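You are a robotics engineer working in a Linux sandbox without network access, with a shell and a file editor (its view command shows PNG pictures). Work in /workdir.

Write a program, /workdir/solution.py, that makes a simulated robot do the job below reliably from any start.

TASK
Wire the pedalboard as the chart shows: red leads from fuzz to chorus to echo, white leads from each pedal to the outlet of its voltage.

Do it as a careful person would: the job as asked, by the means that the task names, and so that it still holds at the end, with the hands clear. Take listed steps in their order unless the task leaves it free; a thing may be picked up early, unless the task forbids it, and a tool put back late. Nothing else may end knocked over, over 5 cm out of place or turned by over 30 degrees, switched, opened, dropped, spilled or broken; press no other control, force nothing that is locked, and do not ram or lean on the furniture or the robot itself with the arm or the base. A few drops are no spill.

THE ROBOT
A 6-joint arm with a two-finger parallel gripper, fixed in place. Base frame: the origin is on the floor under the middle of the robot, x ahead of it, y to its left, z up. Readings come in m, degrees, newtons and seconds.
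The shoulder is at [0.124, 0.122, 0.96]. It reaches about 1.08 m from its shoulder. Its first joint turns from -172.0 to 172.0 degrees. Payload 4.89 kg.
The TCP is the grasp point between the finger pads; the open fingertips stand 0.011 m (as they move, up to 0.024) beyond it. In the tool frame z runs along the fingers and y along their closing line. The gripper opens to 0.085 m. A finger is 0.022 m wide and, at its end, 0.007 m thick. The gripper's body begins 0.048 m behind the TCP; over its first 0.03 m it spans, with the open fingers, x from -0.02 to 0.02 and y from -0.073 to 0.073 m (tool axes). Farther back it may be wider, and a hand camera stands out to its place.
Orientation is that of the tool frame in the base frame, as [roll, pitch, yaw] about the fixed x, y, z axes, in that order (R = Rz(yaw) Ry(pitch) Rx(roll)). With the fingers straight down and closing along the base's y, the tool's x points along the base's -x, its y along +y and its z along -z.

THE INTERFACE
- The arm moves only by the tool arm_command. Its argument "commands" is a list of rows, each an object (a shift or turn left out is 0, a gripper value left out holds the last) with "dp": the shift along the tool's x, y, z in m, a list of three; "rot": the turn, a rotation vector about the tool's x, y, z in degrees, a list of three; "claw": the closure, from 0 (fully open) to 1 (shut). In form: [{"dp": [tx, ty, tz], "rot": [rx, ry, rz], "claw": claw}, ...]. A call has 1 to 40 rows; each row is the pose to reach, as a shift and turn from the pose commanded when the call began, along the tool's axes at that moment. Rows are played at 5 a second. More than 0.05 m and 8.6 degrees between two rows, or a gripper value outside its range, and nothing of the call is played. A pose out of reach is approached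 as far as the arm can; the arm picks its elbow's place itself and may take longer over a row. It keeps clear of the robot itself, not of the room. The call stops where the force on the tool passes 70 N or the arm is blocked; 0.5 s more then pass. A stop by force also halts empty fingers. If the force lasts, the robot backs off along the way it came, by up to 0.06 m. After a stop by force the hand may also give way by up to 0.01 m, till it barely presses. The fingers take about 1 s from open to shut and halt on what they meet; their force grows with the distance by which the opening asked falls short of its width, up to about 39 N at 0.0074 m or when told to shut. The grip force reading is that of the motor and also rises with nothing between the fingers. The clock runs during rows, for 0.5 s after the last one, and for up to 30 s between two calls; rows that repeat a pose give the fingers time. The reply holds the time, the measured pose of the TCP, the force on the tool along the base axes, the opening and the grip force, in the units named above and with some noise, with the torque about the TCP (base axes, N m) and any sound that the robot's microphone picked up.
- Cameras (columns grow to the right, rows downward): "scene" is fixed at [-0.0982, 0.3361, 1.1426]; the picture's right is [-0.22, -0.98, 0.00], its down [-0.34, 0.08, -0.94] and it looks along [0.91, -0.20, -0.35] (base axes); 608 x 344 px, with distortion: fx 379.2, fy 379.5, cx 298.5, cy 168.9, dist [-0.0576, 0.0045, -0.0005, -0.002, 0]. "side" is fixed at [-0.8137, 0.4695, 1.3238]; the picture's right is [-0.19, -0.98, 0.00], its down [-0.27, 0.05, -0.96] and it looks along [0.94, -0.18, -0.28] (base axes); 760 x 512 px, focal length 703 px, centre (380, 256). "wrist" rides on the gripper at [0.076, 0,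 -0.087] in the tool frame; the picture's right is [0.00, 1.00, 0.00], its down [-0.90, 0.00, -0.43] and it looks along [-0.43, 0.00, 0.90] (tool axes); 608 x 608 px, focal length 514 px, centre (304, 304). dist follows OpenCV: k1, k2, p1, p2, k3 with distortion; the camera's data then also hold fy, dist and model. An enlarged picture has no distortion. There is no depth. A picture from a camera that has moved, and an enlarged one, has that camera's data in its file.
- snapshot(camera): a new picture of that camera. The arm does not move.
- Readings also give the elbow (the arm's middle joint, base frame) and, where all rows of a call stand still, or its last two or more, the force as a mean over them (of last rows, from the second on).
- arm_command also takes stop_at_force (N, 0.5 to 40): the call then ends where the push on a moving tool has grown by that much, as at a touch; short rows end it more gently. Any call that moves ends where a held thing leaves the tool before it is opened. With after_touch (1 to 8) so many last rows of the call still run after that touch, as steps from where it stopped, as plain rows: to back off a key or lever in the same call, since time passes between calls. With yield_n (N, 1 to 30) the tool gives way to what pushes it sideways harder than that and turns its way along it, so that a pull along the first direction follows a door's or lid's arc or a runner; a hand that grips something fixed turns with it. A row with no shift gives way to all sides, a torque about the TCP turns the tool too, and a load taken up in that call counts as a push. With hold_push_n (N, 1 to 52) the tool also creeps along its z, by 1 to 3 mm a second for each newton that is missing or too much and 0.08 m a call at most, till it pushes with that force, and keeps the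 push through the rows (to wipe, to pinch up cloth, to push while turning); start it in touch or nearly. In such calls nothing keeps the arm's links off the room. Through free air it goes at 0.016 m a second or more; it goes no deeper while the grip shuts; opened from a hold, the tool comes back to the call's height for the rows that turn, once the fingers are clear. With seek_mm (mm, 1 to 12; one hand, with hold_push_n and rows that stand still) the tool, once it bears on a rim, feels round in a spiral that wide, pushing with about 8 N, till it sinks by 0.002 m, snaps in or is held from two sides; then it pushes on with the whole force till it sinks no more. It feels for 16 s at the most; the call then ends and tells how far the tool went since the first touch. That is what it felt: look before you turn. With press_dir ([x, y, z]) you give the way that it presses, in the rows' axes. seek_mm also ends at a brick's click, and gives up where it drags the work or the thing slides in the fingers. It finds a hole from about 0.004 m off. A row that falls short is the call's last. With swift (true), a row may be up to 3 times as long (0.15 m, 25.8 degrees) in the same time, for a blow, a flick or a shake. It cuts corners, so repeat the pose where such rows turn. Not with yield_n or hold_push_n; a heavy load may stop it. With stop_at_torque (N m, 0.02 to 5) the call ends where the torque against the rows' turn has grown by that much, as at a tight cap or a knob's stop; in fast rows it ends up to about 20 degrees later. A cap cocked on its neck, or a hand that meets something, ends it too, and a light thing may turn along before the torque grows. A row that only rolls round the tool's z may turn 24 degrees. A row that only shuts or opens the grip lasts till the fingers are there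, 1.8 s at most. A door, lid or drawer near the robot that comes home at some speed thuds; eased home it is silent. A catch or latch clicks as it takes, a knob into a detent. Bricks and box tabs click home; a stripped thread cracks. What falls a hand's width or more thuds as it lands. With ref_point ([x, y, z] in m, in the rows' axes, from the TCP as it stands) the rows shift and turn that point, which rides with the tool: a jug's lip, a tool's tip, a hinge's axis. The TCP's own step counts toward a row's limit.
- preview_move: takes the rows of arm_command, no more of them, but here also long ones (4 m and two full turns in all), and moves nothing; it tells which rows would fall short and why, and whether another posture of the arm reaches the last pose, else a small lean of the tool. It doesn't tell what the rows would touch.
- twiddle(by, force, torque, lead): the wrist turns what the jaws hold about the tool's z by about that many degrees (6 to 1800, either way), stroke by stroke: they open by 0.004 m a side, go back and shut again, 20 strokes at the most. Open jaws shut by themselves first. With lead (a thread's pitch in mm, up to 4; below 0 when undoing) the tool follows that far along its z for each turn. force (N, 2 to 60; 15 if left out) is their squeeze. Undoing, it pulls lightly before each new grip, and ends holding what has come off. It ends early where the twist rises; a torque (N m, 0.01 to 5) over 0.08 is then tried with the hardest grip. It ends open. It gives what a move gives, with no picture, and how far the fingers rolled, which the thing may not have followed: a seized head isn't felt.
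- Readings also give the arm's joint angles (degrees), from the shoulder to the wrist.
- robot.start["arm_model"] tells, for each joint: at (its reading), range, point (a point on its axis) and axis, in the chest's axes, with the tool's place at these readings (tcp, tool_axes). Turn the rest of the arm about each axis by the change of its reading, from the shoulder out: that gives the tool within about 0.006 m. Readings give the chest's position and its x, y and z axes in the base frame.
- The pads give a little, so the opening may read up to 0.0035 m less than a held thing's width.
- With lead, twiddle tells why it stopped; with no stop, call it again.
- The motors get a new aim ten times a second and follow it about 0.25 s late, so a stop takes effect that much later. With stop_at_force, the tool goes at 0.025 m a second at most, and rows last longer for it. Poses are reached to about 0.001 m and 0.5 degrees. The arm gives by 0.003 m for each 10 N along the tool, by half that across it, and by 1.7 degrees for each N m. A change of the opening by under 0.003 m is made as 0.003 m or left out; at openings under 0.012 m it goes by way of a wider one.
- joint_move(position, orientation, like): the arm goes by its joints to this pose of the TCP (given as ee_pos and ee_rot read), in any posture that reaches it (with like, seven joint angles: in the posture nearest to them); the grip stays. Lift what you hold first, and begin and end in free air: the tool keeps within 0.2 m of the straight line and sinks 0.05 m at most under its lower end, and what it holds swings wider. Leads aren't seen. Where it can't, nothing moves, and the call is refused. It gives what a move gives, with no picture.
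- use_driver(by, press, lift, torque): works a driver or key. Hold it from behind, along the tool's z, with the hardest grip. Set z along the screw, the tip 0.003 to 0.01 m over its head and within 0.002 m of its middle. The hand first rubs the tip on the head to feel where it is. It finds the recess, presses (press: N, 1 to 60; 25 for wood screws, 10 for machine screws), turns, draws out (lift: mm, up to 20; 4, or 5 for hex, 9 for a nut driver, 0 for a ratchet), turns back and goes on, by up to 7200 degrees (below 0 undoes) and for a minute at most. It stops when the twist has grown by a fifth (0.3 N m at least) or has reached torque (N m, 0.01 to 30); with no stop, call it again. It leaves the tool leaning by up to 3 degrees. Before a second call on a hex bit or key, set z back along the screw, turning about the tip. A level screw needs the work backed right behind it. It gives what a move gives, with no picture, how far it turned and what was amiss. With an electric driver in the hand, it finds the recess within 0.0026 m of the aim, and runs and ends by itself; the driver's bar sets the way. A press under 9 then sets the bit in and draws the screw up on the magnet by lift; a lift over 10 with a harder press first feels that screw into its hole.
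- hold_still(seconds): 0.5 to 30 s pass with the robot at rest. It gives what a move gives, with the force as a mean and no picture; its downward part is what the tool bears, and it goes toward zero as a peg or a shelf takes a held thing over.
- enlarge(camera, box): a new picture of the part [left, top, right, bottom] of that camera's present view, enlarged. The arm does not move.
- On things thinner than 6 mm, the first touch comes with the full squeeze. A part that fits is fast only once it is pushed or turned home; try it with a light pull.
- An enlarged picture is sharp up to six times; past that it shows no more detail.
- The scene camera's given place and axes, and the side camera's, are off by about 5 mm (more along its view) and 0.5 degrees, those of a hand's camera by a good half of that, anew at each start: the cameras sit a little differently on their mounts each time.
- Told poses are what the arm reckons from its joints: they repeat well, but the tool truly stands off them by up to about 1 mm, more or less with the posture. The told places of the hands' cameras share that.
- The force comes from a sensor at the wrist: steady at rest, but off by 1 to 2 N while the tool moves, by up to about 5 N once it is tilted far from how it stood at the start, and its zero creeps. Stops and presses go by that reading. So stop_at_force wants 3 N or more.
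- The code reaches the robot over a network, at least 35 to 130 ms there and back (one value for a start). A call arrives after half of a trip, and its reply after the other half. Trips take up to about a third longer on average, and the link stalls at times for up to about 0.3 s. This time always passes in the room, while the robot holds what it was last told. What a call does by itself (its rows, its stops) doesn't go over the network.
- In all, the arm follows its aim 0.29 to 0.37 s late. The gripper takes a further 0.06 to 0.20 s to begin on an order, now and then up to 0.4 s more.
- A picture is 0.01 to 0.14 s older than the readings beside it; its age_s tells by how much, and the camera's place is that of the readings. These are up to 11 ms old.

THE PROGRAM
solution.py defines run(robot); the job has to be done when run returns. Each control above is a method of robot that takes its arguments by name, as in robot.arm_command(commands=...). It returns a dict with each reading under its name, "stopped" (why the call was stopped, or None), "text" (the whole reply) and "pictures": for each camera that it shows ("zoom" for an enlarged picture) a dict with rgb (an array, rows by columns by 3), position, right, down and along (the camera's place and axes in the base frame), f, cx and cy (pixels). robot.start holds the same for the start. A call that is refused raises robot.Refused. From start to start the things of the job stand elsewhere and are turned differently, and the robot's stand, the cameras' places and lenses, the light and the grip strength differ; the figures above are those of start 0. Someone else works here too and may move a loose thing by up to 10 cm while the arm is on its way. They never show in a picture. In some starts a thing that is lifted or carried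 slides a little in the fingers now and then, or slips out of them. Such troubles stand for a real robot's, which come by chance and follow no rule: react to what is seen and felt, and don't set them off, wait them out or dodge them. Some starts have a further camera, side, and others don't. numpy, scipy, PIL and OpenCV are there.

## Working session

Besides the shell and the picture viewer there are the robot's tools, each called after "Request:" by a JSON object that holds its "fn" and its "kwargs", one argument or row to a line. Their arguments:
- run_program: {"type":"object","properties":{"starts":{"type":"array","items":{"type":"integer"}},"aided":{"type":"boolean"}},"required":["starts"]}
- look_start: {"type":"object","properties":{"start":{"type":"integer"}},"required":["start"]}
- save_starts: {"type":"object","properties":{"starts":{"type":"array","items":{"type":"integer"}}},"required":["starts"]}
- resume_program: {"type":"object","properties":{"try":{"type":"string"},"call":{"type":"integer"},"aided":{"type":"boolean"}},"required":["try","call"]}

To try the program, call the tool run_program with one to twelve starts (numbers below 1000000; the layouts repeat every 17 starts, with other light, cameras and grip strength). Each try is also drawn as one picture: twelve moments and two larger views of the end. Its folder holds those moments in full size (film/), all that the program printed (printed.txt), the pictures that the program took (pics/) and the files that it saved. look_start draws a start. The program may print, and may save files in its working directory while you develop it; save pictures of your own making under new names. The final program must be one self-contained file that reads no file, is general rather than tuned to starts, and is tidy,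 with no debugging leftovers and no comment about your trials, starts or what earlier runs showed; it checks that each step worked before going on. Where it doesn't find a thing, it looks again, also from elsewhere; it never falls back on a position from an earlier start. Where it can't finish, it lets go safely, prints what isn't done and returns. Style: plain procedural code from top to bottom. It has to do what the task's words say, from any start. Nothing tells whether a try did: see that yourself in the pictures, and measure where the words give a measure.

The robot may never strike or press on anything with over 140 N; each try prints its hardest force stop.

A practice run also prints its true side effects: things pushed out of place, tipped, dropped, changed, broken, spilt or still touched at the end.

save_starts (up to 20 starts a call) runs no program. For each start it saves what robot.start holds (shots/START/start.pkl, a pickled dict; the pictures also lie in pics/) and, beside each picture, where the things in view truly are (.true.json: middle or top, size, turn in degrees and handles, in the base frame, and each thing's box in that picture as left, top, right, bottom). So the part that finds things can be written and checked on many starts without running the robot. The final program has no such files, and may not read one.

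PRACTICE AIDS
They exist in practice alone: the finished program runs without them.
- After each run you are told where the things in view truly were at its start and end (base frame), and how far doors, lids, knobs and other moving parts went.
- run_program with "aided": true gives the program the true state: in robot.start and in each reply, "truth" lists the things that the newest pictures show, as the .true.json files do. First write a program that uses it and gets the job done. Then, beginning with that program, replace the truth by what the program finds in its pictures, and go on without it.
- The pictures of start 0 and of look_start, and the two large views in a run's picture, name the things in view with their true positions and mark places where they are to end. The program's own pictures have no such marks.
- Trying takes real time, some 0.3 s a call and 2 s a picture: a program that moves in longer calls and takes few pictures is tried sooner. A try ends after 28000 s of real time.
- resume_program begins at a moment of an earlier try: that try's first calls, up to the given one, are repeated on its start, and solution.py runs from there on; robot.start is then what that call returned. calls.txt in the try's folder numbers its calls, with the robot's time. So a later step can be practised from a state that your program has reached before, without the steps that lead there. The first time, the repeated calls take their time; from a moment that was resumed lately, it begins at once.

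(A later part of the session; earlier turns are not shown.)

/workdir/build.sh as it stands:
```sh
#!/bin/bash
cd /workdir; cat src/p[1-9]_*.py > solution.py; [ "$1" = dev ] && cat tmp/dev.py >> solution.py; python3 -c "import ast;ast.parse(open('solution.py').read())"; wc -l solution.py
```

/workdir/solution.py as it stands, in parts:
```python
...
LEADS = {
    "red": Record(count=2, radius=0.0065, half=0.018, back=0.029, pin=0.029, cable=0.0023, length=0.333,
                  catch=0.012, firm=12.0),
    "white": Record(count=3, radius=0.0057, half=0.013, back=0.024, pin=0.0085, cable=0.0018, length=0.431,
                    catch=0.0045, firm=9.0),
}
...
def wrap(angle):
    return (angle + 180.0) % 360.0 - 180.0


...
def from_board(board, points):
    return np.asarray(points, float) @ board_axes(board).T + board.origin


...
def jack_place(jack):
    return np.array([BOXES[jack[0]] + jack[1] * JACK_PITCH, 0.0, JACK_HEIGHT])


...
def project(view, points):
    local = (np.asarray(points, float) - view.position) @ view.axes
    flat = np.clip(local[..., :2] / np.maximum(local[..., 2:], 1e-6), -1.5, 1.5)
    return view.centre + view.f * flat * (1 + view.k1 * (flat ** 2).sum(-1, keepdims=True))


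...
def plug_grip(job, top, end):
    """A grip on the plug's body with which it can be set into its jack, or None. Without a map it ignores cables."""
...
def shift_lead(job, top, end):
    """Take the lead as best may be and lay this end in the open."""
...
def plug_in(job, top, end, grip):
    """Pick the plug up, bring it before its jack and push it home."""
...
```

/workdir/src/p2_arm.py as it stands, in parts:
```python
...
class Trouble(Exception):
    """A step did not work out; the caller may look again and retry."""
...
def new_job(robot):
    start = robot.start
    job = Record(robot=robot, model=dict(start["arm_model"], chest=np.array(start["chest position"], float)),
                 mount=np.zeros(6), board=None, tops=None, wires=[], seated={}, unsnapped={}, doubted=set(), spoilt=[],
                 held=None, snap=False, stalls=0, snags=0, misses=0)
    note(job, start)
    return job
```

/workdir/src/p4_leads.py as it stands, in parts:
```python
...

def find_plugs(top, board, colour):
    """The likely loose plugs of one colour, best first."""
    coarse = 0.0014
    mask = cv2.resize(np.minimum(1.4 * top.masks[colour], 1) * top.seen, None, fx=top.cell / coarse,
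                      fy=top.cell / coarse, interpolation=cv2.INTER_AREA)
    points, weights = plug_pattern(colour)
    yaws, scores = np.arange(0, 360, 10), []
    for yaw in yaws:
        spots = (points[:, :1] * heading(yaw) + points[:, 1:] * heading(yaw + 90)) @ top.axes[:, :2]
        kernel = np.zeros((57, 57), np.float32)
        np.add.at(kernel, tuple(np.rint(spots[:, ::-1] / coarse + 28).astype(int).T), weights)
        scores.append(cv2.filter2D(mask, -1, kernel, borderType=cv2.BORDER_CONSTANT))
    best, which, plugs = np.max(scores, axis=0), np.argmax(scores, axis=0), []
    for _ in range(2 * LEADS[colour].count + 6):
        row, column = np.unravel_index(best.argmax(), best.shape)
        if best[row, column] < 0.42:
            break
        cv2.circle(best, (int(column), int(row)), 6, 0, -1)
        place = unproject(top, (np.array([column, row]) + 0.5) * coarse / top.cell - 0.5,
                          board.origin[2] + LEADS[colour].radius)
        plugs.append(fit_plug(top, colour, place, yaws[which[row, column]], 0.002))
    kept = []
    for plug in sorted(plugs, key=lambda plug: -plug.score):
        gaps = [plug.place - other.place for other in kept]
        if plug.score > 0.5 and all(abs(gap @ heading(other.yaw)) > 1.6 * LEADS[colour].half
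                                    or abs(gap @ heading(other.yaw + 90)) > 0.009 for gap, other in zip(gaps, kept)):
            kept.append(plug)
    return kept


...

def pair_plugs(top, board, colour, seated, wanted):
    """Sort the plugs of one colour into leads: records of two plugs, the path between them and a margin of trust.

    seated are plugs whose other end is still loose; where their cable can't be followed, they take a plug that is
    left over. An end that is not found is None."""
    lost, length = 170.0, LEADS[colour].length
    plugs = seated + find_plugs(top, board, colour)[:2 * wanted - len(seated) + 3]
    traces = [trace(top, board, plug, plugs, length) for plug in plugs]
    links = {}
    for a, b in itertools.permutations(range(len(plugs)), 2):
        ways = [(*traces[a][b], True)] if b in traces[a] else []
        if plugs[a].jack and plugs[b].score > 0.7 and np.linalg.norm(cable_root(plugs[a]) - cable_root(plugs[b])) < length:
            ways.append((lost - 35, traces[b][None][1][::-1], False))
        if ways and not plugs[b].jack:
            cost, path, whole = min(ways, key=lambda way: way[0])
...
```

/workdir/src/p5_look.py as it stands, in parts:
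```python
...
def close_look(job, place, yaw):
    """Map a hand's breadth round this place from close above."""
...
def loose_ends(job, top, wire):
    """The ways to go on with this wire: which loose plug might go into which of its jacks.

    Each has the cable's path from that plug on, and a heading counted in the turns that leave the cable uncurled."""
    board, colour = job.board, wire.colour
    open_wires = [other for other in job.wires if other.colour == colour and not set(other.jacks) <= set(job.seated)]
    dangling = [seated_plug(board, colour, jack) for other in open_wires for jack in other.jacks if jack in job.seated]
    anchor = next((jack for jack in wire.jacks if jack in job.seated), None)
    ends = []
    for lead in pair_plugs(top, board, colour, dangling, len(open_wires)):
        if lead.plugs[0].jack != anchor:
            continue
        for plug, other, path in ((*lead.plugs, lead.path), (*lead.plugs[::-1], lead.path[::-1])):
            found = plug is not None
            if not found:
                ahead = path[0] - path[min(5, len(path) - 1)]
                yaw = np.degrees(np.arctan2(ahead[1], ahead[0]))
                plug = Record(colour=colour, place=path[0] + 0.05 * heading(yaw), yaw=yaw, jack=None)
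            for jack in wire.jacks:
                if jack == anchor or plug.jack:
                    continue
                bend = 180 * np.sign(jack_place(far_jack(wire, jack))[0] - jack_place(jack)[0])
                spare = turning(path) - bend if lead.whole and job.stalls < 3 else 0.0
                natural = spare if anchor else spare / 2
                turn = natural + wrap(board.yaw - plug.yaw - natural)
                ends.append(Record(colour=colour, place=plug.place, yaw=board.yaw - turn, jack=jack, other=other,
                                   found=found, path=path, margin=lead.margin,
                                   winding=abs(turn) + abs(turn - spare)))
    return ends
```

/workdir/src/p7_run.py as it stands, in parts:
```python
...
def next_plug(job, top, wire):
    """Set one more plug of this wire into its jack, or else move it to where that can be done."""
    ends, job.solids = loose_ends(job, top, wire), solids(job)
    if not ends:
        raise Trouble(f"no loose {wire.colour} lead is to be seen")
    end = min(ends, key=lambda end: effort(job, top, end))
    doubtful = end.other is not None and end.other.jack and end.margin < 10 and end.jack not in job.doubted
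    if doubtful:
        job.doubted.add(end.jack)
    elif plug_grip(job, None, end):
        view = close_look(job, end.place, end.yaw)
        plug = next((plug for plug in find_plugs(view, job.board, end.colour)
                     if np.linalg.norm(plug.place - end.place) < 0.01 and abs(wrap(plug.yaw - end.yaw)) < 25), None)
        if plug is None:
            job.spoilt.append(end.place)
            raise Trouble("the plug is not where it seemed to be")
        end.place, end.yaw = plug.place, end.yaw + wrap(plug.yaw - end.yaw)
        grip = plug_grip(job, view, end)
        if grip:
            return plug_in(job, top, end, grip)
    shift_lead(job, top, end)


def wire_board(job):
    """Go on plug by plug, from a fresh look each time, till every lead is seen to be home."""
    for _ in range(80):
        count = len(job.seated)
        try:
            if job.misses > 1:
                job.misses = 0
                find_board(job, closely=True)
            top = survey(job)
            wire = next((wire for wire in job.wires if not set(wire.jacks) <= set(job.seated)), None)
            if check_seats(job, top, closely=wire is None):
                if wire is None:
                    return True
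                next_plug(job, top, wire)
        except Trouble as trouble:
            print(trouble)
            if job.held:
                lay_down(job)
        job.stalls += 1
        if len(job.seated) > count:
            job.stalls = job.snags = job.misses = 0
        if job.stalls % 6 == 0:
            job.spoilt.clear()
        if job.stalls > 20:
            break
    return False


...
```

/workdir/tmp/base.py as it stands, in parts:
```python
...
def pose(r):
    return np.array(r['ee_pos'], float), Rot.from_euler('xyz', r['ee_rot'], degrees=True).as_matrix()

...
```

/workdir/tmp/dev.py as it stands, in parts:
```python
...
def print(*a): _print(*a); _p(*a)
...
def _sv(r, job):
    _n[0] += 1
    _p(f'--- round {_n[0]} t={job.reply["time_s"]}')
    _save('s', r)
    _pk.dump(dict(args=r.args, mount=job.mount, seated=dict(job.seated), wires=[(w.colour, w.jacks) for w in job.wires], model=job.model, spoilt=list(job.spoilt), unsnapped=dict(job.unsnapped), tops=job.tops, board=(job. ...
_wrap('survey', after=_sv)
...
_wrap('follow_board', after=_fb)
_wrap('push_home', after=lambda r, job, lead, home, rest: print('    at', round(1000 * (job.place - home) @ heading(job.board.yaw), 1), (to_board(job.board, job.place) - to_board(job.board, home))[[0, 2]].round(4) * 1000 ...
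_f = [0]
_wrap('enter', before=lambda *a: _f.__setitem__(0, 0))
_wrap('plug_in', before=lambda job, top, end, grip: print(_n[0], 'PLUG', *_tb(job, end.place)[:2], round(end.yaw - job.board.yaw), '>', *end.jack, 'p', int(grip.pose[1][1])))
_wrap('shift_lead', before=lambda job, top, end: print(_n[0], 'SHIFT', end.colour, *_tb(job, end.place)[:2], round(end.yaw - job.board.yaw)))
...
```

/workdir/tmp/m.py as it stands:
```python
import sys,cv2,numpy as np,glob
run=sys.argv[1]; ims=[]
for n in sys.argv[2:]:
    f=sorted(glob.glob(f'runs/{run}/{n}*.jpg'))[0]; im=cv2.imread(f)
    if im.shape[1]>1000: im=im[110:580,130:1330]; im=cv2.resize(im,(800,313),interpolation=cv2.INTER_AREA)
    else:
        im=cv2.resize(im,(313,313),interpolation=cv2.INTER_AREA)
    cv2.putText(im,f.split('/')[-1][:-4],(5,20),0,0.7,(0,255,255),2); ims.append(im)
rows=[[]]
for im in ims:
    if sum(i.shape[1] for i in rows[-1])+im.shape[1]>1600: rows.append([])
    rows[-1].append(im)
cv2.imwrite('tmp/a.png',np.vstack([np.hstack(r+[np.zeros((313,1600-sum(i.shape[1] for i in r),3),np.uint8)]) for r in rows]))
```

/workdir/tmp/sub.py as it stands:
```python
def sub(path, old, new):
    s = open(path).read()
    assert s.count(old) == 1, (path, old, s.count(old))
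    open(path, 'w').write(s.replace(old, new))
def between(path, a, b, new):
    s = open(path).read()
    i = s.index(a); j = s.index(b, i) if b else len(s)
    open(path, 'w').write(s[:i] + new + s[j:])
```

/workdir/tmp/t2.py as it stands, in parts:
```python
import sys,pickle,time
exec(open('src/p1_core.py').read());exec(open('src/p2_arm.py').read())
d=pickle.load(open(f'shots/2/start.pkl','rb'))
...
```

```bash
cd /workdir && python3 - <<'EOF'
exec(open('tmp/sub.py').read())
sub('src/p4_leads.py', '''def find_plugs(top, board, colour):
    """The likely loose plugs of one colour, best first."""
''', '''def find_plugs(top, board, colour, ghosts=()):
    """The likely loose plugs of one colour, best first. ghosts are places where what looks like one isn't."""
''')
sub('src/p4_leads.py', '''    for _ in range(2 * LEADS[colour].count + 6):
''', '''    for ghost in ghosts:
        cv2.circle(best, np.int32(project(top, ghost) * top.cell / coarse).tolist(), 8, 0, -1)
    for _ in range(2 * LEADS[colour].count + 6):
''')
sub('src/p4_leads.py', "def pair_plugs(top, board, colour, seated, wanted):", "def pair_plugs(top, board, colour, seated, loose, wanted):")
sub('src/p4_leads.py', "seated + find_plugs(top, board, colour)[:2 * wanted - len(seated) + 3]", "seated + loose[:2 * wanted - len(seated) + 3]")
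sub('src/p5_look.py', '''    ends = []
    for lead in pair_plugs(top, board, colour, dangling, len(open_wires)):
''', '''    ghosts = [from_board(board, jack_place(jack) - [0, out, 0])
              for jack in job.seated if job.seated[jack] == colour for out in (0.005, 0.015, 0.025, 0.035)]
    loose, ends = find_plugs(top, board, colour, ghosts + job.ghosts), []
    for lead in pair_plugs(top, board, colour, dangling, loose, len(open_wires)):
''')
sub('src/p2_arm.py', "doubted=set(), spoilt=[]", "ghosts=[], spoilt=[]")
between('src/p7_run.py', '    doubtful = end.other', 'def wire_board(', '''    if end.found:
        job.ghosts.append(end.place)
        view = close_look(job, end.place, end.yaw)
        plug = next((plug for plug in find_plugs(view, job.board, end.colour)
                     if np.linalg.norm(plug.place - end.place) < 0.01 and abs(wrap(plug.yaw - end.yaw)) < 25), None)
        if plug is None:
            raise Trouble("the plug is not where it seemed to be")
        job.ghosts.pop()
        end.place, end.yaw = plug.place, end.yaw + wrap(plug.yaw - end.yaw)
        doubtful = end.other is not None and end.other.jack and end.margin < 12 and job.stalls < 4
        grip = plug_grip(job, view, end)
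        if grip and not doubtful:
            return plug_in(job, top, end, grip)
    shift_lead(job, top, end)


''')
sub('tmp/dev.py', "tops=job.tops,", "tops=job.tops, stalls=job.stalls, ghosts=list(job.ghosts),")
sub('tmp/t11.py', "doubted=set()", "ghosts=d.get('ghosts',[])")
sub('tmp/dev.py', "round(end.yaw - job.board.yaw), '>', *end.jack, 'p', int(grip.pose[1][1]))", "round(end.yaw - job.board.yaw), '>', *end.jack, 'm', round(min(end.margin, 999)))")
sub('tmp/dev.py', "after=lambda r, job, lead, home, rest: print('    at',", "after=lambda r, job, lead, home, rest: (_p if job.snap and _f[0] < 19 else print)('    at',")
EOF
./build.sh dev; python3 tmp/t11.py runs/011_start20/06s.pkl runs/011_start29/18s.pkl; python3 -m pyflakes solution.py 2>/dev/null| head
```

```text
1217 solution.py
runs/011_start20/06s.pkl [([213.0, -52.0], 0.86), ([38.0, -4.0], 0.83), ([112.0, -7.0], 0.62), ([-190.0, -7.0], 0.61), ([35.0, -83.0], 0.6)]
    [213. -52.] -110 True 24 ('echo', -1) 0.93 False
runs/011_start29/18s.pkl [([106.0, -214.0], 0.93), ([241.0, -211.0], 0.93), ([180.0, -317.0], 0.84), ([-229.0, -154.0], 0.84), ([183.0, -269.0], 0.82), ([-362.0, -152.0], 0.78), ([228.0, -11.0], 0.58)]
    [-184.  -79.] 74 True 100 ('supply', 0) 1.04 False
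```

Request:
{"fn": "run_program", "kwargs": {
  "starts": [37,19,21,22,23,24]
}}

```text
start 37: the program ran to its end; ended at 672 s after 305 calls; force stops 0; side effects: none; picture: runs/012_start37/film.png
truly, at the start (base frame, m): patch lead middle [0.751, 0.204, 0.744]; patch plug middle [0.613, 0.35, 0.746], turned 45.0 degrees; patch plug middle [0.867, 0.042, 0.747], turned 120.0 degrees; patch lead middle [0.865, 0.086, 0.743]; patch plug middle [0.741, 0.242, 0.746], turned 119.0 degrees; patch plug middle [1.0, -0.063, 0.746], turned 43.0 degrees; power lead middle [0.673, 0.177, 0.742]; power plug middle [0.5, 0.337, 0.746], turned -133.0 degrees; power plug middle [0.846, 0.016, 0.746], turned -133.0 degrees; power lead middle [0.745, 0.074, 0.742]; power plug middle [0.563, 0.225, 0.746], turned -130.0 degrees; power plug middle [0.926, -0.077, 0.746], turned -130.0 degrees; power lead middle [0.62, 0.125, 0.742]; power plug middle [0.471, 0.307, 0.746], turned -141.0 degrees; power plug middle [0.768, -0.059, 0.746], turned -141.0 degrees
truly, at the end (base frame, m): patch lead middle [0.674, 0.198, 0.762]; patch plug middle [0.66, 0.346, 0.781], turned 138.0 degrees; patch plug middle [0.811, 0.197, 0.781], turned 52.0 degrees; patch lead middle [0.795, 0.097, 0.762]; patch plug middle [0.861, 0.146, 0.781], turned 133.0 degrees; patch plug middle [0.911, 0.097, 0.781], turned 69.0 degrees; power lead middle [0.698, 0.134, 0.76]; power plug middle [0.757, 0.242, 0.781], turned 155.0 degrees; power plug middle [0.832, 0.168, 0.781], turned 135.0 degrees; power lead middle [0.756, 0.102, 0.758]; power plug middle [0.732, 0.268, 0.781], turned 137.0 degrees; power plug middle [0.933, 0.068, 0.781], turned 116.0 degrees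; power lead middle [0.577, 0.251, 0.759]; power plug middle [0.631, 0.368, 0.781], turned 150.0 degrees; power plug middle [0.706, 0.293, 0.781], turned 136.0 degrees
1 PLUG 176 -74 -104 > chorus -1 m 62
     71.3 35 -39 61 w 0.0125 [] in row 12: the force on the tool changed b
     75.7 35 -27 60 w 0.0125 [] in row 19: the force on the tool changed b
    at -10.0 [-0.1 -0. ] NO SNAP Fmax 2
2 PRESS ('chorus', -1) 0.0099101877307805
  gaps [10.1, 9.9]
3 PLUG -245 -40 52 > fuzz 1 m 154
     149.8 -177 -44 60 w 0.0128 [] in row 10: the force on the tool changed b
    at -9.1 [-0.2 -1.4] NO SNAP Fmax 4
4 PRESS ('fuzz', 1) 0.009116690866575787
  gaps [6.8, 9.1]
5 PLUG 308 -95 -90 > echo -1 m 156
6 PLUG -128 -88 72 > chorus 1 m 158
7 PLUG 310 -122 -87 > echo 0 m 154
8 SHIFT white -188 -166 93
9 PLUG -140 -159 91 > supply 0 m 142
10 PLUG -285 -127 92 > supply 1 m 111
11 PLUG 217 -111 -90 > chorus 0 m 136
12 PLUG -285 -168 84 > fuzz 0 m 142
13 PLUG 165 -218 -94 > supply -1 m 158
  gaps [-0.6, -0.5, -2.7, -1.2, 1.5, -0.6, -0.3, -1.2, -0.3, -1.5, -1.4, -1.5, -0.7, -0.8, -1.4, -1.5, -2.1, -2.1, 0.2, -1.1]
The pedalboard is wired.

start 19: the program ran to its end; ended at 1318 s after 576 calls; force stops 0; side effects: none; picture: runs/012_start19/film.png
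truly, at the start (base frame, m): patch lead middle [0.497, 0.204, 0.743]; patch plug middle [0.356, 0.347, 0.746], turned 47.0 degrees; patch plug middle [0.639, 0.061, 0.746], turned 46.0 degrees; patch lead middle [0.581, 0.094, 0.743]; patch plug middle [0.437, 0.234, 0.746], turned 48.0 degrees; patch plug middle [0.725, -0.047, 0.746], turned 47.0 degrees; power lead middle [0.453, 0.16, 0.743]; power plug middle [0.281, 0.317, 0.746], turned -133.0 degrees; power plug middle [0.582, -0.028, 0.746], turned 126.0 degrees; power lead middle [0.544, 0.044, 0.742]; power plug middle [0.385, 0.2, 0.746], turned -151.0 degrees; power plug middle [0.726, -0.092, 0.746], turned -141.0 degrees; power lead middle [0.453, 0.052, 0.742]; power plug middle [0.296, 0.228, 0.746], turned -138.0 degrees; power plug middle [0.611, -0.123, 0.746], turned -138.0 degrees; humbucker middle [0.226, 0.72, 0.771], turned -45.0 degrees
truly, at the end (base frame, m): patch lead middle [0.513, 0.152, 0.773]; patch plug middle [0.49, 0.284, 0.781], turned -80.0 degrees; patch plug middle [0.636, 0.13, 0.781], turned -46.0 degrees; patch lead middle [0.627, -0.023, 0.767]; patch plug middle [0.685, 0.078, 0.781], turned -47.0 degrees; patch plug middle [0.734, 0.028, 0.781], turned -29.0 degrees; power lead middle [0.523, 0.143, 0.775]; power plug middle [0.584, 0.178, 0.781], turned 133.0 degrees; power plug middle [0.657, 0.101, 0.781], turned -46.0 degrees; power lead middle [0.578, 0.054, 0.768]; power plug middle [0.559, 0.204, 0.781], turned 135.0 degrees; power plug middle [0.753, -0.003, 0.781], turned 108.0 degrees; power lead middle [0.403, 0.191, 0.761]; power plug middle [0.461, 0.306, 0.781], turned 146.0 degrees; power plug middle [0.534, 0.23, 0.781], turned 134.0 degrees
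1 PLUG -304 -65 92 > fuzz 1 m 154
2 SHIFT red 114 -56 -59
3 SHIFT red 89 -82 -54
     157.3 7 -149 27 w 0.004 [] in row 12: the force on the tool changed b
4 SHIFT red 101 -98 -51
5 SHIFT red 32 -135 -115
     238.9 -64 -137 27 w 0.0127 [] in row 12: the force on the tool changed b
6 SHIFT red -49 -154 -153
     289.8 -6 -141 37 w 0.0031 [] in row 12: the force on the tool changed b
7 SHIFT red -74 -152 91
     343.1 -229 -163 26 w 0.0127 [] in row 12: the force on the tool changed b
8 PLUG -205 -174 23 > chorus -1 m 78
9 PLUG 209 -68 -79 > echo -1 m 150
10 SHIFT red -132 -94 70
     486.0 -79 -114 82 w 0.0124 [] in row 8: the force on the tool changed by
the lead was held back or lost on the way
     490.6 -83 -111 26 w 0.0124 [] in row 12: the force on the tool changed b
  board [ 1.3 -1.9] 0.25
11 SHIFT red -84 -110 61
12 SHIFT red -1 -122 48
     570.4 70 -100 28 w 0.0124 [] in row 12: the force on the tool changed b
13 PLUG 42 -119 44 > chorus 1 m 148
14 PLUG 272 -94 -80 > echo 0 m 133
15 PLUG -189 -146 88 > supply 0 m 120
16 PLUG -365 -151 110 > supply 1 m 128
17 SHIFT white 73 -181 -138
18 SHIFT white 59 -141 -90
the fingers did not come down on the bare bench
19 SHIFT white 64 -142 -77
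     876.9 -81 -119 28 w 0.0019 [] in row 12: the force on the tool changed b
20 SHIFT white 16 -198 -82
     919.2 -75 -114 29 w 0.0025 [] in row 12: the force on the tool changed b
21 SHIFT white -39 -203 156
     955.0 -1 -104 96 w 0.0025 [] in row 9: the force on the tool changed by
the lead was held back or lost on the way
the plug is not where it seemed to be
23 SHIFT white 24 -130 -138
     1018.9 -51 -149 108 w 0.0112 [] in row 15: the force on the tool changed b
the lead was held back or lost on the way
24 PLUG -7 -97 -135 > chorus 0 m 89
     1074.3 71 -21 60 w 0.0112 [] in row 10: the force on the tool changed b
    at -3.4 [ 0.3 -0.3] NO SNAP Fmax 1
the plug has left jack ('chorus', 0)
  gaps [-1.5, 2.5, 0.2, -1.6, None, None]
26 PLUG 63 -74 9 > chorus 0 m 19
27 PLUG -266 -194 76 > fuzz 0 m 129
     1175.5 -213 -23 61 w 0.0112 [] in row 10: the force on the tool changed b
28 PLUG 170 -206 -93 > supply -1 m 149
29 PRESS ('supply', 0) 0.0029804492393306955
    at 0.1 [0.2 0.1] NO SNAP Fmax 23
    at 0.1 [0.3 0.2] NO SNAP Fmax 23
  gaps [1.1, 0.6, -1.4, -0.4, 3.4, 0.1, 2.7, 3.0]
  gaps [1.0, 0.5, -1.9, -0.4, 3.2, 0.2, 1.1, -0.1, 0.3, -0.0, -1.6, -1.3, -0.8, -2.8, -2.1, -1.1, -4.0, -2.0, -0.7, 0.8]
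The pedalboard is wired.

start 21: the program ran to its end; ended at 677 s after 303 calls; force stops 0; side effects: none; picture: runs/012_start21/film.png
truly, at the start (base frame, m): patch lead middle [0.779, 0.206, 0.743]; patch plug middle [0.634, 0.345, 0.746], turned 52.0 degrees; patch plug middle [0.922, 0.065, 0.746], turned 47.0 degrees; patch lead middle [0.857, 0.1, 0.744]; patch plug middle [0.76, 0.274, 0.747], turned 113.0 degrees; patch plug middle [0.979, -0.059, 0.746], turned 40.0 degrees; power lead middle [0.796, 0.086, 0.742]; power plug middle [0.634, 0.257, 0.746], turned -137.0 degrees; power plug middle [0.957, -0.086, 0.746], turned -137.0 degrees; power lead middle [0.629, 0.126, 0.743]; power plug middle [0.45, 0.28, 0.746], turned -132.0 degrees; power plug middle [0.808, -0.027, 0.746], turned 142.0 degrees; power lead middle [0.7, 0.109, 0.742]; power plug middle [0.577, 0.31, 0.746], turned -149.0 degrees; power plug middle [0.822, -0.093, 0.746], turned -148.0 degrees
truly, at the end (base frame, m): patch lead middle [0.693, 0.225, 0.764]; patch plug middle [0.681, 0.377, 0.781], turned 153.0 degrees; patch plug middle [0.821, 0.218, 0.781], turned 131.0 degrees; patch lead middle [0.796, 0.107, 0.761]; patch plug middle [0.868, 0.164, 0.781], turned 130.0 degrees; patch plug middle [0.914, 0.112, 0.781], turned -9.0 degrees; power lead middle [0.762, 0.124, 0.758]; power plug middle [0.747, 0.294, 0.781], turned 139.0 degrees; power plug middle [0.934, 0.081, 0.781], turned 119.0 degrees; power lead middle [0.609, 0.282, 0.76]; power plug middle [0.653, 0.401, 0.781], turned -49.0 degrees; power plug middle [0.723, 0.321, 0.781], turned -54.0 degrees; power lead middle [0.701, 0.192, 0.765]; power plug middle [0.77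, 0.267, 0.781], turned 135.0 degrees; power plug middle [0.84, 0.188, 0.781], turned 131.0 degrees
1 PLUG -174 -64 95 > fuzz 1 m 153
2 SHIFT red 124 -58 -61
3 PLUG 102 -155 -78 > chorus -1 m 158
4 PLUG 322 -76 -84 > echo -1 m 155
5 PLUG -89 -32 49 > chorus 1 m 153
6 PLUG 355 -106 -88 > echo 0 m 129
7 SHIFT white -163 -123 89
8 PLUG -139 -176 93 > supply 0 m 142
9 PLUG -195 -130 81 > supply 1 m 153
10 PLUG 282 -216 -104 > chorus 0 m 145
11 PLUG -261 -245 99 > fuzz 0 m 141
12 PLUG 174 -177 -86 > supply -1 m 144
  gaps [0.9, -3.8, -1.7, -2.1, 2.8, -0.5, 3.0, -2.8, 0.7, -2.4, -0.8, -1.2, 0.2, -2.7, -1.1, -1.4, -2.0, -1.8, 0.4, -0.7]
The pedalboard is wired.

start 22: the program ran to its end; ended at 665 s after 288 calls; force stops 0; side effects: none; picture: runs/012_start22/film.png
truly, at the start (base frame, m): patch lead middle [0.545, 0.193, 0.743]; patch plug middle [0.403, 0.335, 0.746], turned 47.0 degrees; patch plug middle [0.687, 0.051, 0.746], turned 47.0 degrees; patch lead middle [0.612, 0.068, 0.744]; patch plug middle [0.442, 0.174, 0.747], turned 90.0 degrees; patch plug middle [0.756, -0.071, 0.746], turned 48.0 degrees; power lead middle [0.47, 0.186, 0.742]; power plug middle [0.324, 0.371, 0.746], turned -144.0 degrees; power plug middle [0.62, 0.004, 0.746], turned -142.0 degrees; power lead middle [0.442, 0.156, 0.742]; power plug middle [0.296, 0.341, 0.746], turned -142.0 degrees; power plug middle [0.588, -0.029, 0.746], turned -142.0 degrees; power lead middle [0.505, 0.013, 0.742]; power plug middle [0.339, 0.18, 0.746], turned -135.0 degrees; power plug middle [0.672, -0.154, 0.746], turned -135.0 degrees; pedalboard middle [0.629, 0.292, 0.781], turned -39.0 degrees
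truly, at the end (base frame, m): patch lead middle [0.471, 0.19, 0.762]; patch plug middle [0.439, 0.337, 0.781], turned 143.0 degrees; patch plug middle [0.605, 0.205, 0.781], turned 91.0 degrees; patch lead middle [0.6, 0.103, 0.762]; patch plug middle [0.661, 0.16, 0.781], turned 132.0 degrees; patch plug middle [0.716, 0.117, 0.781], turned -24.0 degrees; power lead middle [0.564, 0.102, 0.758]; power plug middle [0.519, 0.267, 0.781], turned 145.0 degrees; power plug middle [0.741, 0.09, 0.781], turned -15.0 degrees; power lead middle [0.509, 0.12, 0.759]; power plug middle [0.547, 0.245, 0.781], turned 142.0 degrees; power plug middle [0.63, 0.179, 0.781], turned 133.0 degrees; power lead middle [0.367, 0.234, 0.759]; power plug middle [0.407, 0.356, 0.781], turned -45.0 degrees; power plug middle [0.49, 0.289, 0.781], turned 146.0 degrees
1 PLUG 186 -75 -97 > chorus -1 m 155
     74.4 35 -44 58 w 0.0124 [] in row 11: the force on the tool changed b
     80.1 35 -26 59 w 0.0124 [] in row 26: the force on the tool changed b
    at -9.4 [-0.1 -0.5] NO SNAP Fmax 4
2 PRESS ('chorus', -1) 0.00917970452854126
  gaps [8.7, 9.2]
3 PLUG -237 -31 52 > fuzz 1 m 154
4 PLUG 315 -128 -98 > echo -1 m 137
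5 SHIFT red -128 -107 78
6 PLUG -111 -72 67 > chorus 1 m 158
7 PLUG 181 -159 -78 > echo 0 m 28
8 PLUG -190 -88 75 > supply 0 m 100
9 PLUG 168 -201 -104 > chorus 0 m 143
10 PLUG -318 -86 68 > supply 1 m 129
     510.5 -35 -21 60 w 0.0116 ['ch: [0.0019, 0.0019, 0.0001]'] in row 10: it sank and bears again, or is 
11 PLUG -158 -193 84 > fuzz 0 m 143
12 PLUG 159 -234 -98 > supply -1 m 137
     627.3 -108 -20 61 w 0.0116 ['ch: [0.0018, 0.0025, 0.0001]'] in row 10: it sank and bears again, or is 
  gaps [-0.5, -0.7, -2.0, -1.2, 1.9, -0.4, 0.3, -0.5, 0.3, -0.2, -1.2, -1.3, -0.1, -1.4, -1.1, -1.1, -1.8, -1.5, 0.2, -0.4]
The pedalboard is wired.

start 23: the program ran to its end; ended at 1961 s after 920 calls; force stops 0; side effects: none; picture: runs/012_start23/film.png
truly, at the start (base frame, m): patch lead middle [0.764, 0.278, 0.743]; patch plug middle [0.623, 0.42, 0.746], turned 44.0 degrees; patch plug middle [0.92, 0.151, 0.746], turned 56.0 degrees; patch lead middle [0.744, 0.225, 0.744]; patch plug middle [0.608, 0.373, 0.746], turned 54.0 degrees; patch plug middle [0.894, 0.091, 0.746], turned 59.0 degrees; power lead middle [0.862, 0.141, 0.742]; power plug middle [0.662, 0.265, 0.746], turned -127.0 degrees; power plug middle [1.063, 0.019, 0.746], turned -120.0 degrees; power lead middle [0.796, 0.116, 0.742]; power plug middle [0.612, 0.263, 0.746], turned -130.0 degrees; power plug middle [0.981, -0.03, 0.746], turned -131.0 degrees; power lead middle [0.69, 0.124, 0.742]; power plug middle [0.516, 0.283, 0.746], turned -132.0 degrees; power plug middle [0.865, -0.035, 0.746], turned -132.0 degrees
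truly, at the end (base frame, m): patch lead middle [0.692, 0.249, 0.766]; patch plug middle [0.693, 0.397, 0.781], turned -75.0 degrees; patch plug middle [0.836, 0.241, 0.781], turned 127.0 degrees; patch lead middle [0.845, 0.168, 0.806]; patch plug middle [0.885, 0.188, 0.781], turned -46.0 degrees; patch plug middle [0.932, 0.136, 0.781], turned 120.0 degrees; power lead middle [0.781, 0.144, 0.756]; power plug middle [0.761, 0.315, 0.78], turned 166.0 degrees; power plug middle [0.953, 0.106, 0.78], turned 103.0 degrees; power lead middle [0.749, 0.158, 0.766]; power plug middle [0.785, 0.289, 0.78], turned 142.0 degrees; power plug middle [0.857, 0.211, 0.78], turned 131.0 degrees; power lead middle [0.602, 0.312, 0.759]; power plug middle [0.665, 0.42, 0.78], turned -62.0 degrees; power plug middle [0.737, 0.342, 0.78], turned 128.0 degrees
ow 10: the force on the tool changed b
    at -4.4 [-0.6  4.8] NO SNAP Fmax 8
the plug has left jack ('chorus', 0)
  gaps [-0.6, 1.8, 1.7, -0.2, None, None]
34 PLUG 243 -173 -58 > chorus 0 m 79
     1266.9 70 -26 60 w 0.0111 [] in row 10: the force on the tool changed b
     1277.0 69 -18 62 w 0.0111 ['uch: [0.002, 0.0037, 0.0008]'] in row 10: it sank and bears again, or is 
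    at -0.5 [-1.5  0.8] NO SNAP Fmax 26
35 PRESS ('chorus', 0) 0.007151504952855088
the fingers met something beside the plug
36 PRESS ('chorus', 0) 0.012367319894651832
  gaps [-0.5, 2.9, 1.8, -0.4, 6.6, 7.2, -0.6, 1.5, 1.9, -0.6, None, 12.4]
37 PLUG 86 -114 67 > chorus 0 m 124
38 PLUG -223 -219 62 > fuzz 0 m 105
the plug is not where it seemed to be
40 SHIFT white 79 -3 -19
     1469.4 73 -179 30 w 0.0011 [] in row 12: the force on the tool changed b
41 PRESS ('chorus', 0) 0.0053274876647741425
    at -3.4 [-0.6 -0.4] NO SNAP Fmax 10
    at -2.9 [-0.7 -0.5] NO SNAP Fmax 24
  gaps [1.0, -0.6, 1.1, 1.6, -0.8, 4.5, 5.3]
42 PLUG 66 -119 -2 > supply -1 m 130
     1537.0 43 -160 138 w 0.0111 [] in row 10: the force on the tool changed b
the lead was held back or lost on the way
43 SHIFT white 65 -170 -10
44 PLUG -59 -123 -48 > supply -1 m 132
     1633.4 -108 -23 63 w 0.0111 [] in row 5: the force on the tool changed by
    at -5.9 [-0.7  2.3] NO SNAP Fmax 6
the plug has left jack ('supply', -1)
  gaps [0.9, -0.0, -1.2, -0.6, None, None]
46 SHIFT white -89 -34 25
47 SHIFT white -53 -108 -2
48 PLUG -91 -107 19 > supply -1 m 132
     1767.1 -107 -20 63 w 0.0111 [] in row 8: the force on the tool changed by
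    at -3.9 [-0.4  1.2] NO SNAP Fmax 5
49 PRESS ('supply', -1) 0.004779555081892345
    at -3.0 [-0.5  0.1] NO SNAP Fmax 5
    at -3.2 [-0.5  0.2] NO SNAP Fmax 5
  gaps [1.0, 0.1, -0.7, -1.9, 5.7, 4.8]
50 PRESS ('supply', -1) 0.005317122166762351
  gaps [0.4, -0.1, -1.0, -1.8, 5.9, 5.3]
51 PRESS ('chorus', 0) 0.005400598923551015
    at -5.4 [-0.6 -0.2] NO SNAP Fmax 13
    at -5.3 [-0.5 -0.2] NO SNAP Fmax 13
  gaps [1.0, 0.2, -0.7, -1.9, 2.9, -0.1, 1.6, -0.3, 1.7, -0.1, -0.8, -1.0, 0.1, 5.4]
52 PRESS ('chorus', 0) 0.005223898218649414
    at -4.7 [-0.1 -0.1] NO SNAP Fmax 13
    at -4.4 [ 0.  -0.3] NO SNAP Fmax 23
  gaps [1.1, -0.0, -0.8, -1.2, 1.3, -0.4, 1.5, -0.5, 1.7, -1.4, -1.3, -1.2, 0.2, 5.2]
the pedalboard has been moved
  board [ 1.4 -2.4] 0.36
  gaps [2.2, 1.0, 0.1, 0.1, 3.1, 1.2, 3.1, 0.8, 2.4, 0.8, -0.1, -0.3, 1.0, 1.3, -0.3, -1.2, -1.4, -1.3, 1.0, -0.0]
The pedalboard is wired.

start 24: the program ran to its end; ended at 1000 s after 448 calls; force stops 0; side effects: none; picture: runs/012_start24/film.png
truly, at the start (base frame, m): patch lead middle [0.62, 0.123, 0.743]; patch plug middle [0.48, 0.266, 0.746], turned 41.0 degrees; patch plug middle [0.777, -0.002, 0.746], turned 55.0 degrees; patch lead middle [0.705, -0.025, 0.744]; patch plug middle [0.568, 0.122, 0.746], turned 50.0 degrees; patch plug middle [0.844, -0.17, 0.746], turned 52.0 degrees; power lead middle [0.674, 0.021, 0.742]; power plug middle [0.528, 0.187, 0.746], turned -165.0 degrees; power plug middle [0.852, -0.126, 0.746], turned -136.0 degrees; power lead middle [0.565, 0.049, 0.742]; power plug middle [0.427, 0.239, 0.746], turned -149.0 degrees; power plug middle [0.707, -0.139, 0.746], turned 71.0 degrees; power lead middle [0.643, -0.085, 0.742]; power plug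 middle [0.457, 0.059, 0.746], turned -128.0 degrees; power plug middle [0.829, -0.23, 0.746], turned -128.0 degrees; pedalboard middle [0.749, 0.175, 0.781], turned -46.0 degrees
truly, at the end (base frame, m): patch lead middle [0.572, 0.1, 0.761]; patch plug middle [0.566, 0.245, 0.781], turned -75.0 degrees; patch plug middle [0.713, 0.092, 0.781], turned 133.0 degrees; patch lead middle [0.7, -0.056, 0.763]; patch plug middle [0.763, 0.04, 0.781], turned 134.0 degrees; patch plug middle [0.811, -0.01, 0.781], turned 86.0 degrees; power lead middle [0.656, 0.005, 0.758]; power plug middle [0.636, 0.165, 0.781], turned -44.0 degrees; power plug middle [0.832, -0.04, 0.781], turned 131.0 degrees; power lead middle [0.597, 0.048, 0.757]; power plug middle [0.661, 0.139, 0.781], turned 137.0 degrees; power plug middle [0.734, 0.062, 0.78], turned 128.0 degrees; power lead middle [0.519, 0.132, 0.759]; power plug middle [0.538, 0.268, 0.781], turned -46.0 degrees; power plug middle [0.611, 0.191, 0.781], turned -46.0 degrees
1 PLUG -243 -56 88 > fuzz 1 m 150
2 SHIFT red 117 -57 -60
     117.8 60 -138 27 w 0.0028 [] in row 12: the force on the tool changed b
3 PLUG 116 -129 -79 > chorus -1 m 156
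4 PLUG 306 -94 -91 > echo -1 m 153
5 SHIFT red -128 -83 72
     263.4 -95 -75 26 w 0.0123 [] in row 12: the force on the tool changed b
6 SHIFT red -96 -73 55
7 SHIFT red -66 -110 53
8 SHIFT red -83 -142 54
     382.1 -24 -120 31 w 0.0035 [] in row 12: the force on the tool changed b
9 PLUG -53 -82 35 > chorus 1 m 151
     429.3 107 -43 61 w 0.0129 [] in row 11: the force on the tool changed b
     431.6 107 -43 61 w 0.0129 [] in row 9: the force on the tool changed by
    at -26.3 [0.3 0.6] NO SNAP Fmax 2
the plug has left jack ('chorus', 1)
  gaps [-1.6, -0.2, None, None]
11 PLUG 62 -51 -1 > chorus 1 m 144
12 PLUG 346 -46 -76 > echo 0 m 125
13 SHIFT white -175 -125 105
     582.6 -141 -74 31 w 0.0115 [] in row 12: the force on the tool changed b
14 PLUG -141 -77 78 > supply 0 m 127
     622.7 -71 -26 61 w 0.0112 [] in row 8: the force on the tool changed by
     631.2 -70 -20 62 w 0.0112 ['ouch: [0.003, 0.002, 0.0012]'] in row 10: it sank and bears again, or is 
15 PLUG -272 -115 80 > supply 1 m 139
16 SHIFT white 205 -172 -100
the fingers do not hold what they should
17 SHIFT white 212 -170 -59
18 PLUG 236 -127 -61 > chorus 0 m 143
     820.4 72 -20 62 w 0.0115 [] in row 10: the force on the tool changed b
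    at -3.0 [0.5 1.1] NO SNAP Fmax 5
19 PRESS ('chorus', 0) 0.004964796657750669
  gaps [-2.0, 0.8, 0.4, -0.5, 5.3, 5.0]
20 PLUG -86 -206 106 > fuzz 0 m 154
21 PLUG 187 -169 -93 > supply -1 m 127
  gaps [1.8, -0.7, -1.6, -1.3, 2.5, -4.0, 1.3, -0.3, 0.3, -0.9, -0.5, -1.1, 0.8, -0.8, -0.6, -0.9, -1.7, -1.4, 0.7, -3.3]
The pedalboard is wired.
```

```bash
cd /workdir; ls runs/012_start23 | grep -v -E "^[0-9]+[sch]" ; ls runs/012_start23/film; head -75 runs/012_start23/printed.txt | cut -c1-130; python3 tmp/m.py 012_start23 01s 04s 07s 10s 13s 16s 19s 22s 26s 30s
```

```text
calls.txt
film
film.png
moves.txt
pics
printed.txt
solution.py
00_0s.png
01_47s.png
02_102s.png
03_173s.png
04_277s.png
05_440s.png
06_726s.png
07_895s.png
08_1106s.png
09_1363s.png
10_1686s.png
11_1961s.png
1 PLUG -229 -63 92 > fuzz 1 m 153
2 SHIFT red 118 -56 -61
3 PLUG 100 -161 -77 > chorus -1 m 159
4 PLUG 180 -76 -75 > echo -1 m 157
5 SHIFT red -135 -116 82
     254.6 -117 -116 50 w 0.0137 [] in row 3: the force on the tool changed by
     256.7 -102 -105 67 w 0.0137 [] in row 3: the force on the tool changed by
the lead was held back or lost on the way
     258.8 -103 -105 44 w 0.0137 [] in row 8: the force on the tool changed by
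6 PLUG -105 -106 66 > chorus 1 m 157
     292.8 -49 -132 110 w 0.0129 [] in row 8: the force on the tool changed by
the lead was held back or lost on the way
     297.2 -47 -135 28 w 0.0129 [] in row 17: the force on the tool changed b
the pedalboard has been moved
  board [-0.5 -1.7] -0.01
7 SHIFT red -62 -110 48
     346.1 -72 -123 35 w 0.0033 [] in row 12: the force on the tool changed b
8 SHIFT red -41 -148 115
     386.5 10 -125 101 w 0.0022 [] in row 11: the force on the tool changed b
the lead was held back or lost on the way
     393.6 65 -108 27 w 0.0022 [] in row 12: the force on the tool changed b
  board [-1.2 -1. ] -0.27
9 PLUG -42 -95 -154 > chorus 1 m 25
     448.8 106 -25 60 w 0.0126 [] in row 12: the force on the tool changed b
    at -5.0 [-0.7 -0.2] NO SNAP Fmax 4
10 PRESS ('chorus', 1) 0.0061983434701114
  gaps [-0.1, -0.1, 7.1, 6.2]
11 SHIFT white -100 -126 100
12 PLUG -95 -76 102 > supply 0 m 105
13 SHIFT white 330 1 -67
     608.7 219 -123 33 w 0.01 [] in row 12: the force on the tool changed b
14 SHIFT white 221 -122 -68
15 PLUG 178 -99 -50 > echo 0 m 129
     689.0 213 -26 60 w 0.0111 [] in row 8: the force on the tool changed by
     695.8 213 -21 61 w 0.0111 ['ch: [0.0033, 0.0029, 0.0005]'] in row 10: it sank and bears again, or is 
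16 PLUG -97 -166 73 > supply 1 m 145
     744.2 -35 -25 61 w 0.0115 [] in row 9: the force on the tool changed by
     749.2 -36 -15 62 w 0.0115 ['ch: [0.0059, 0.0058, 0.0014]', 'heard: snap'] in row 10: it sank and bears again, or is 
17 PLUG 343 -84 -66 > chorus 0 m 142
    at 1.3 [-0.6  0.4] SNAP Fmax 22
18 PRESS ('chorus', 0) 0.008201343684253284
    at -5.5 [-0.3  0.1] NO SNAP Fmax 22
    at -5.5 [-0.3 -0.2] NO SNAP Fmax 22
  gaps [-0.6, 0.9, 1.0, -0.3, 9.3, 8.2]
the plug has left jack ('chorus', 0)
  gaps [-0.2, 2.9, 1.6, -0.2, 12.9, None]
20 SHIFT white 69 -10 0
the fingers met something over the bench
the plug is not where it seemed to be
the plug is not where it seemed to be
the plug is not where it seemed to be
24 SHIFT white 79 11 -2
the fingers met something over the bench
25 SHIFT white 76 12 0
the fingers do not hold what they should
26 SHIFT white 76 12 0
the fingers do not hold what they should
27 SHIFT white 77 11 0
     1019.4 -22 -194 82 w 0.0007 ['heard: pop'] 
the fingers do not hold what they should
28 SHIFT white 14 -113 4
     1063.3 -93 -144 30 w 0.0015 [] in row 12: the force on the tool changed b
29 SHIFT white -70 -95 -5
the fingers do not hold what they should
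30 SHIFT white -69 -95 -6
the fingers do not hold what they should
31 SHIFT white -70 -96 -7
32 PLUG 62 -113 44 > chorus 0 m 55
     1206.5 70 -22 66 w 0.0111 ['ch: [0.0006, 0.0013, 0.0047]'] in row 10: it sank and bears again, or is 
     1208.9 70 -21 66 w 0.0111 [] in row 10: the force on the tool changed b
    at -4.4 [-0.6  4.8] NO SNAP Fmax 8
the plug has left jack ('chorus', 0)
  gaps [-0.6, 1.8, 1.7, -0.2, None, None]
34 PLUG 243 -173 -58 > chorus 0 m 79
     1266.9 70 -26 60 w 0.0111 [] in row 10: the force on the tool changed b
```

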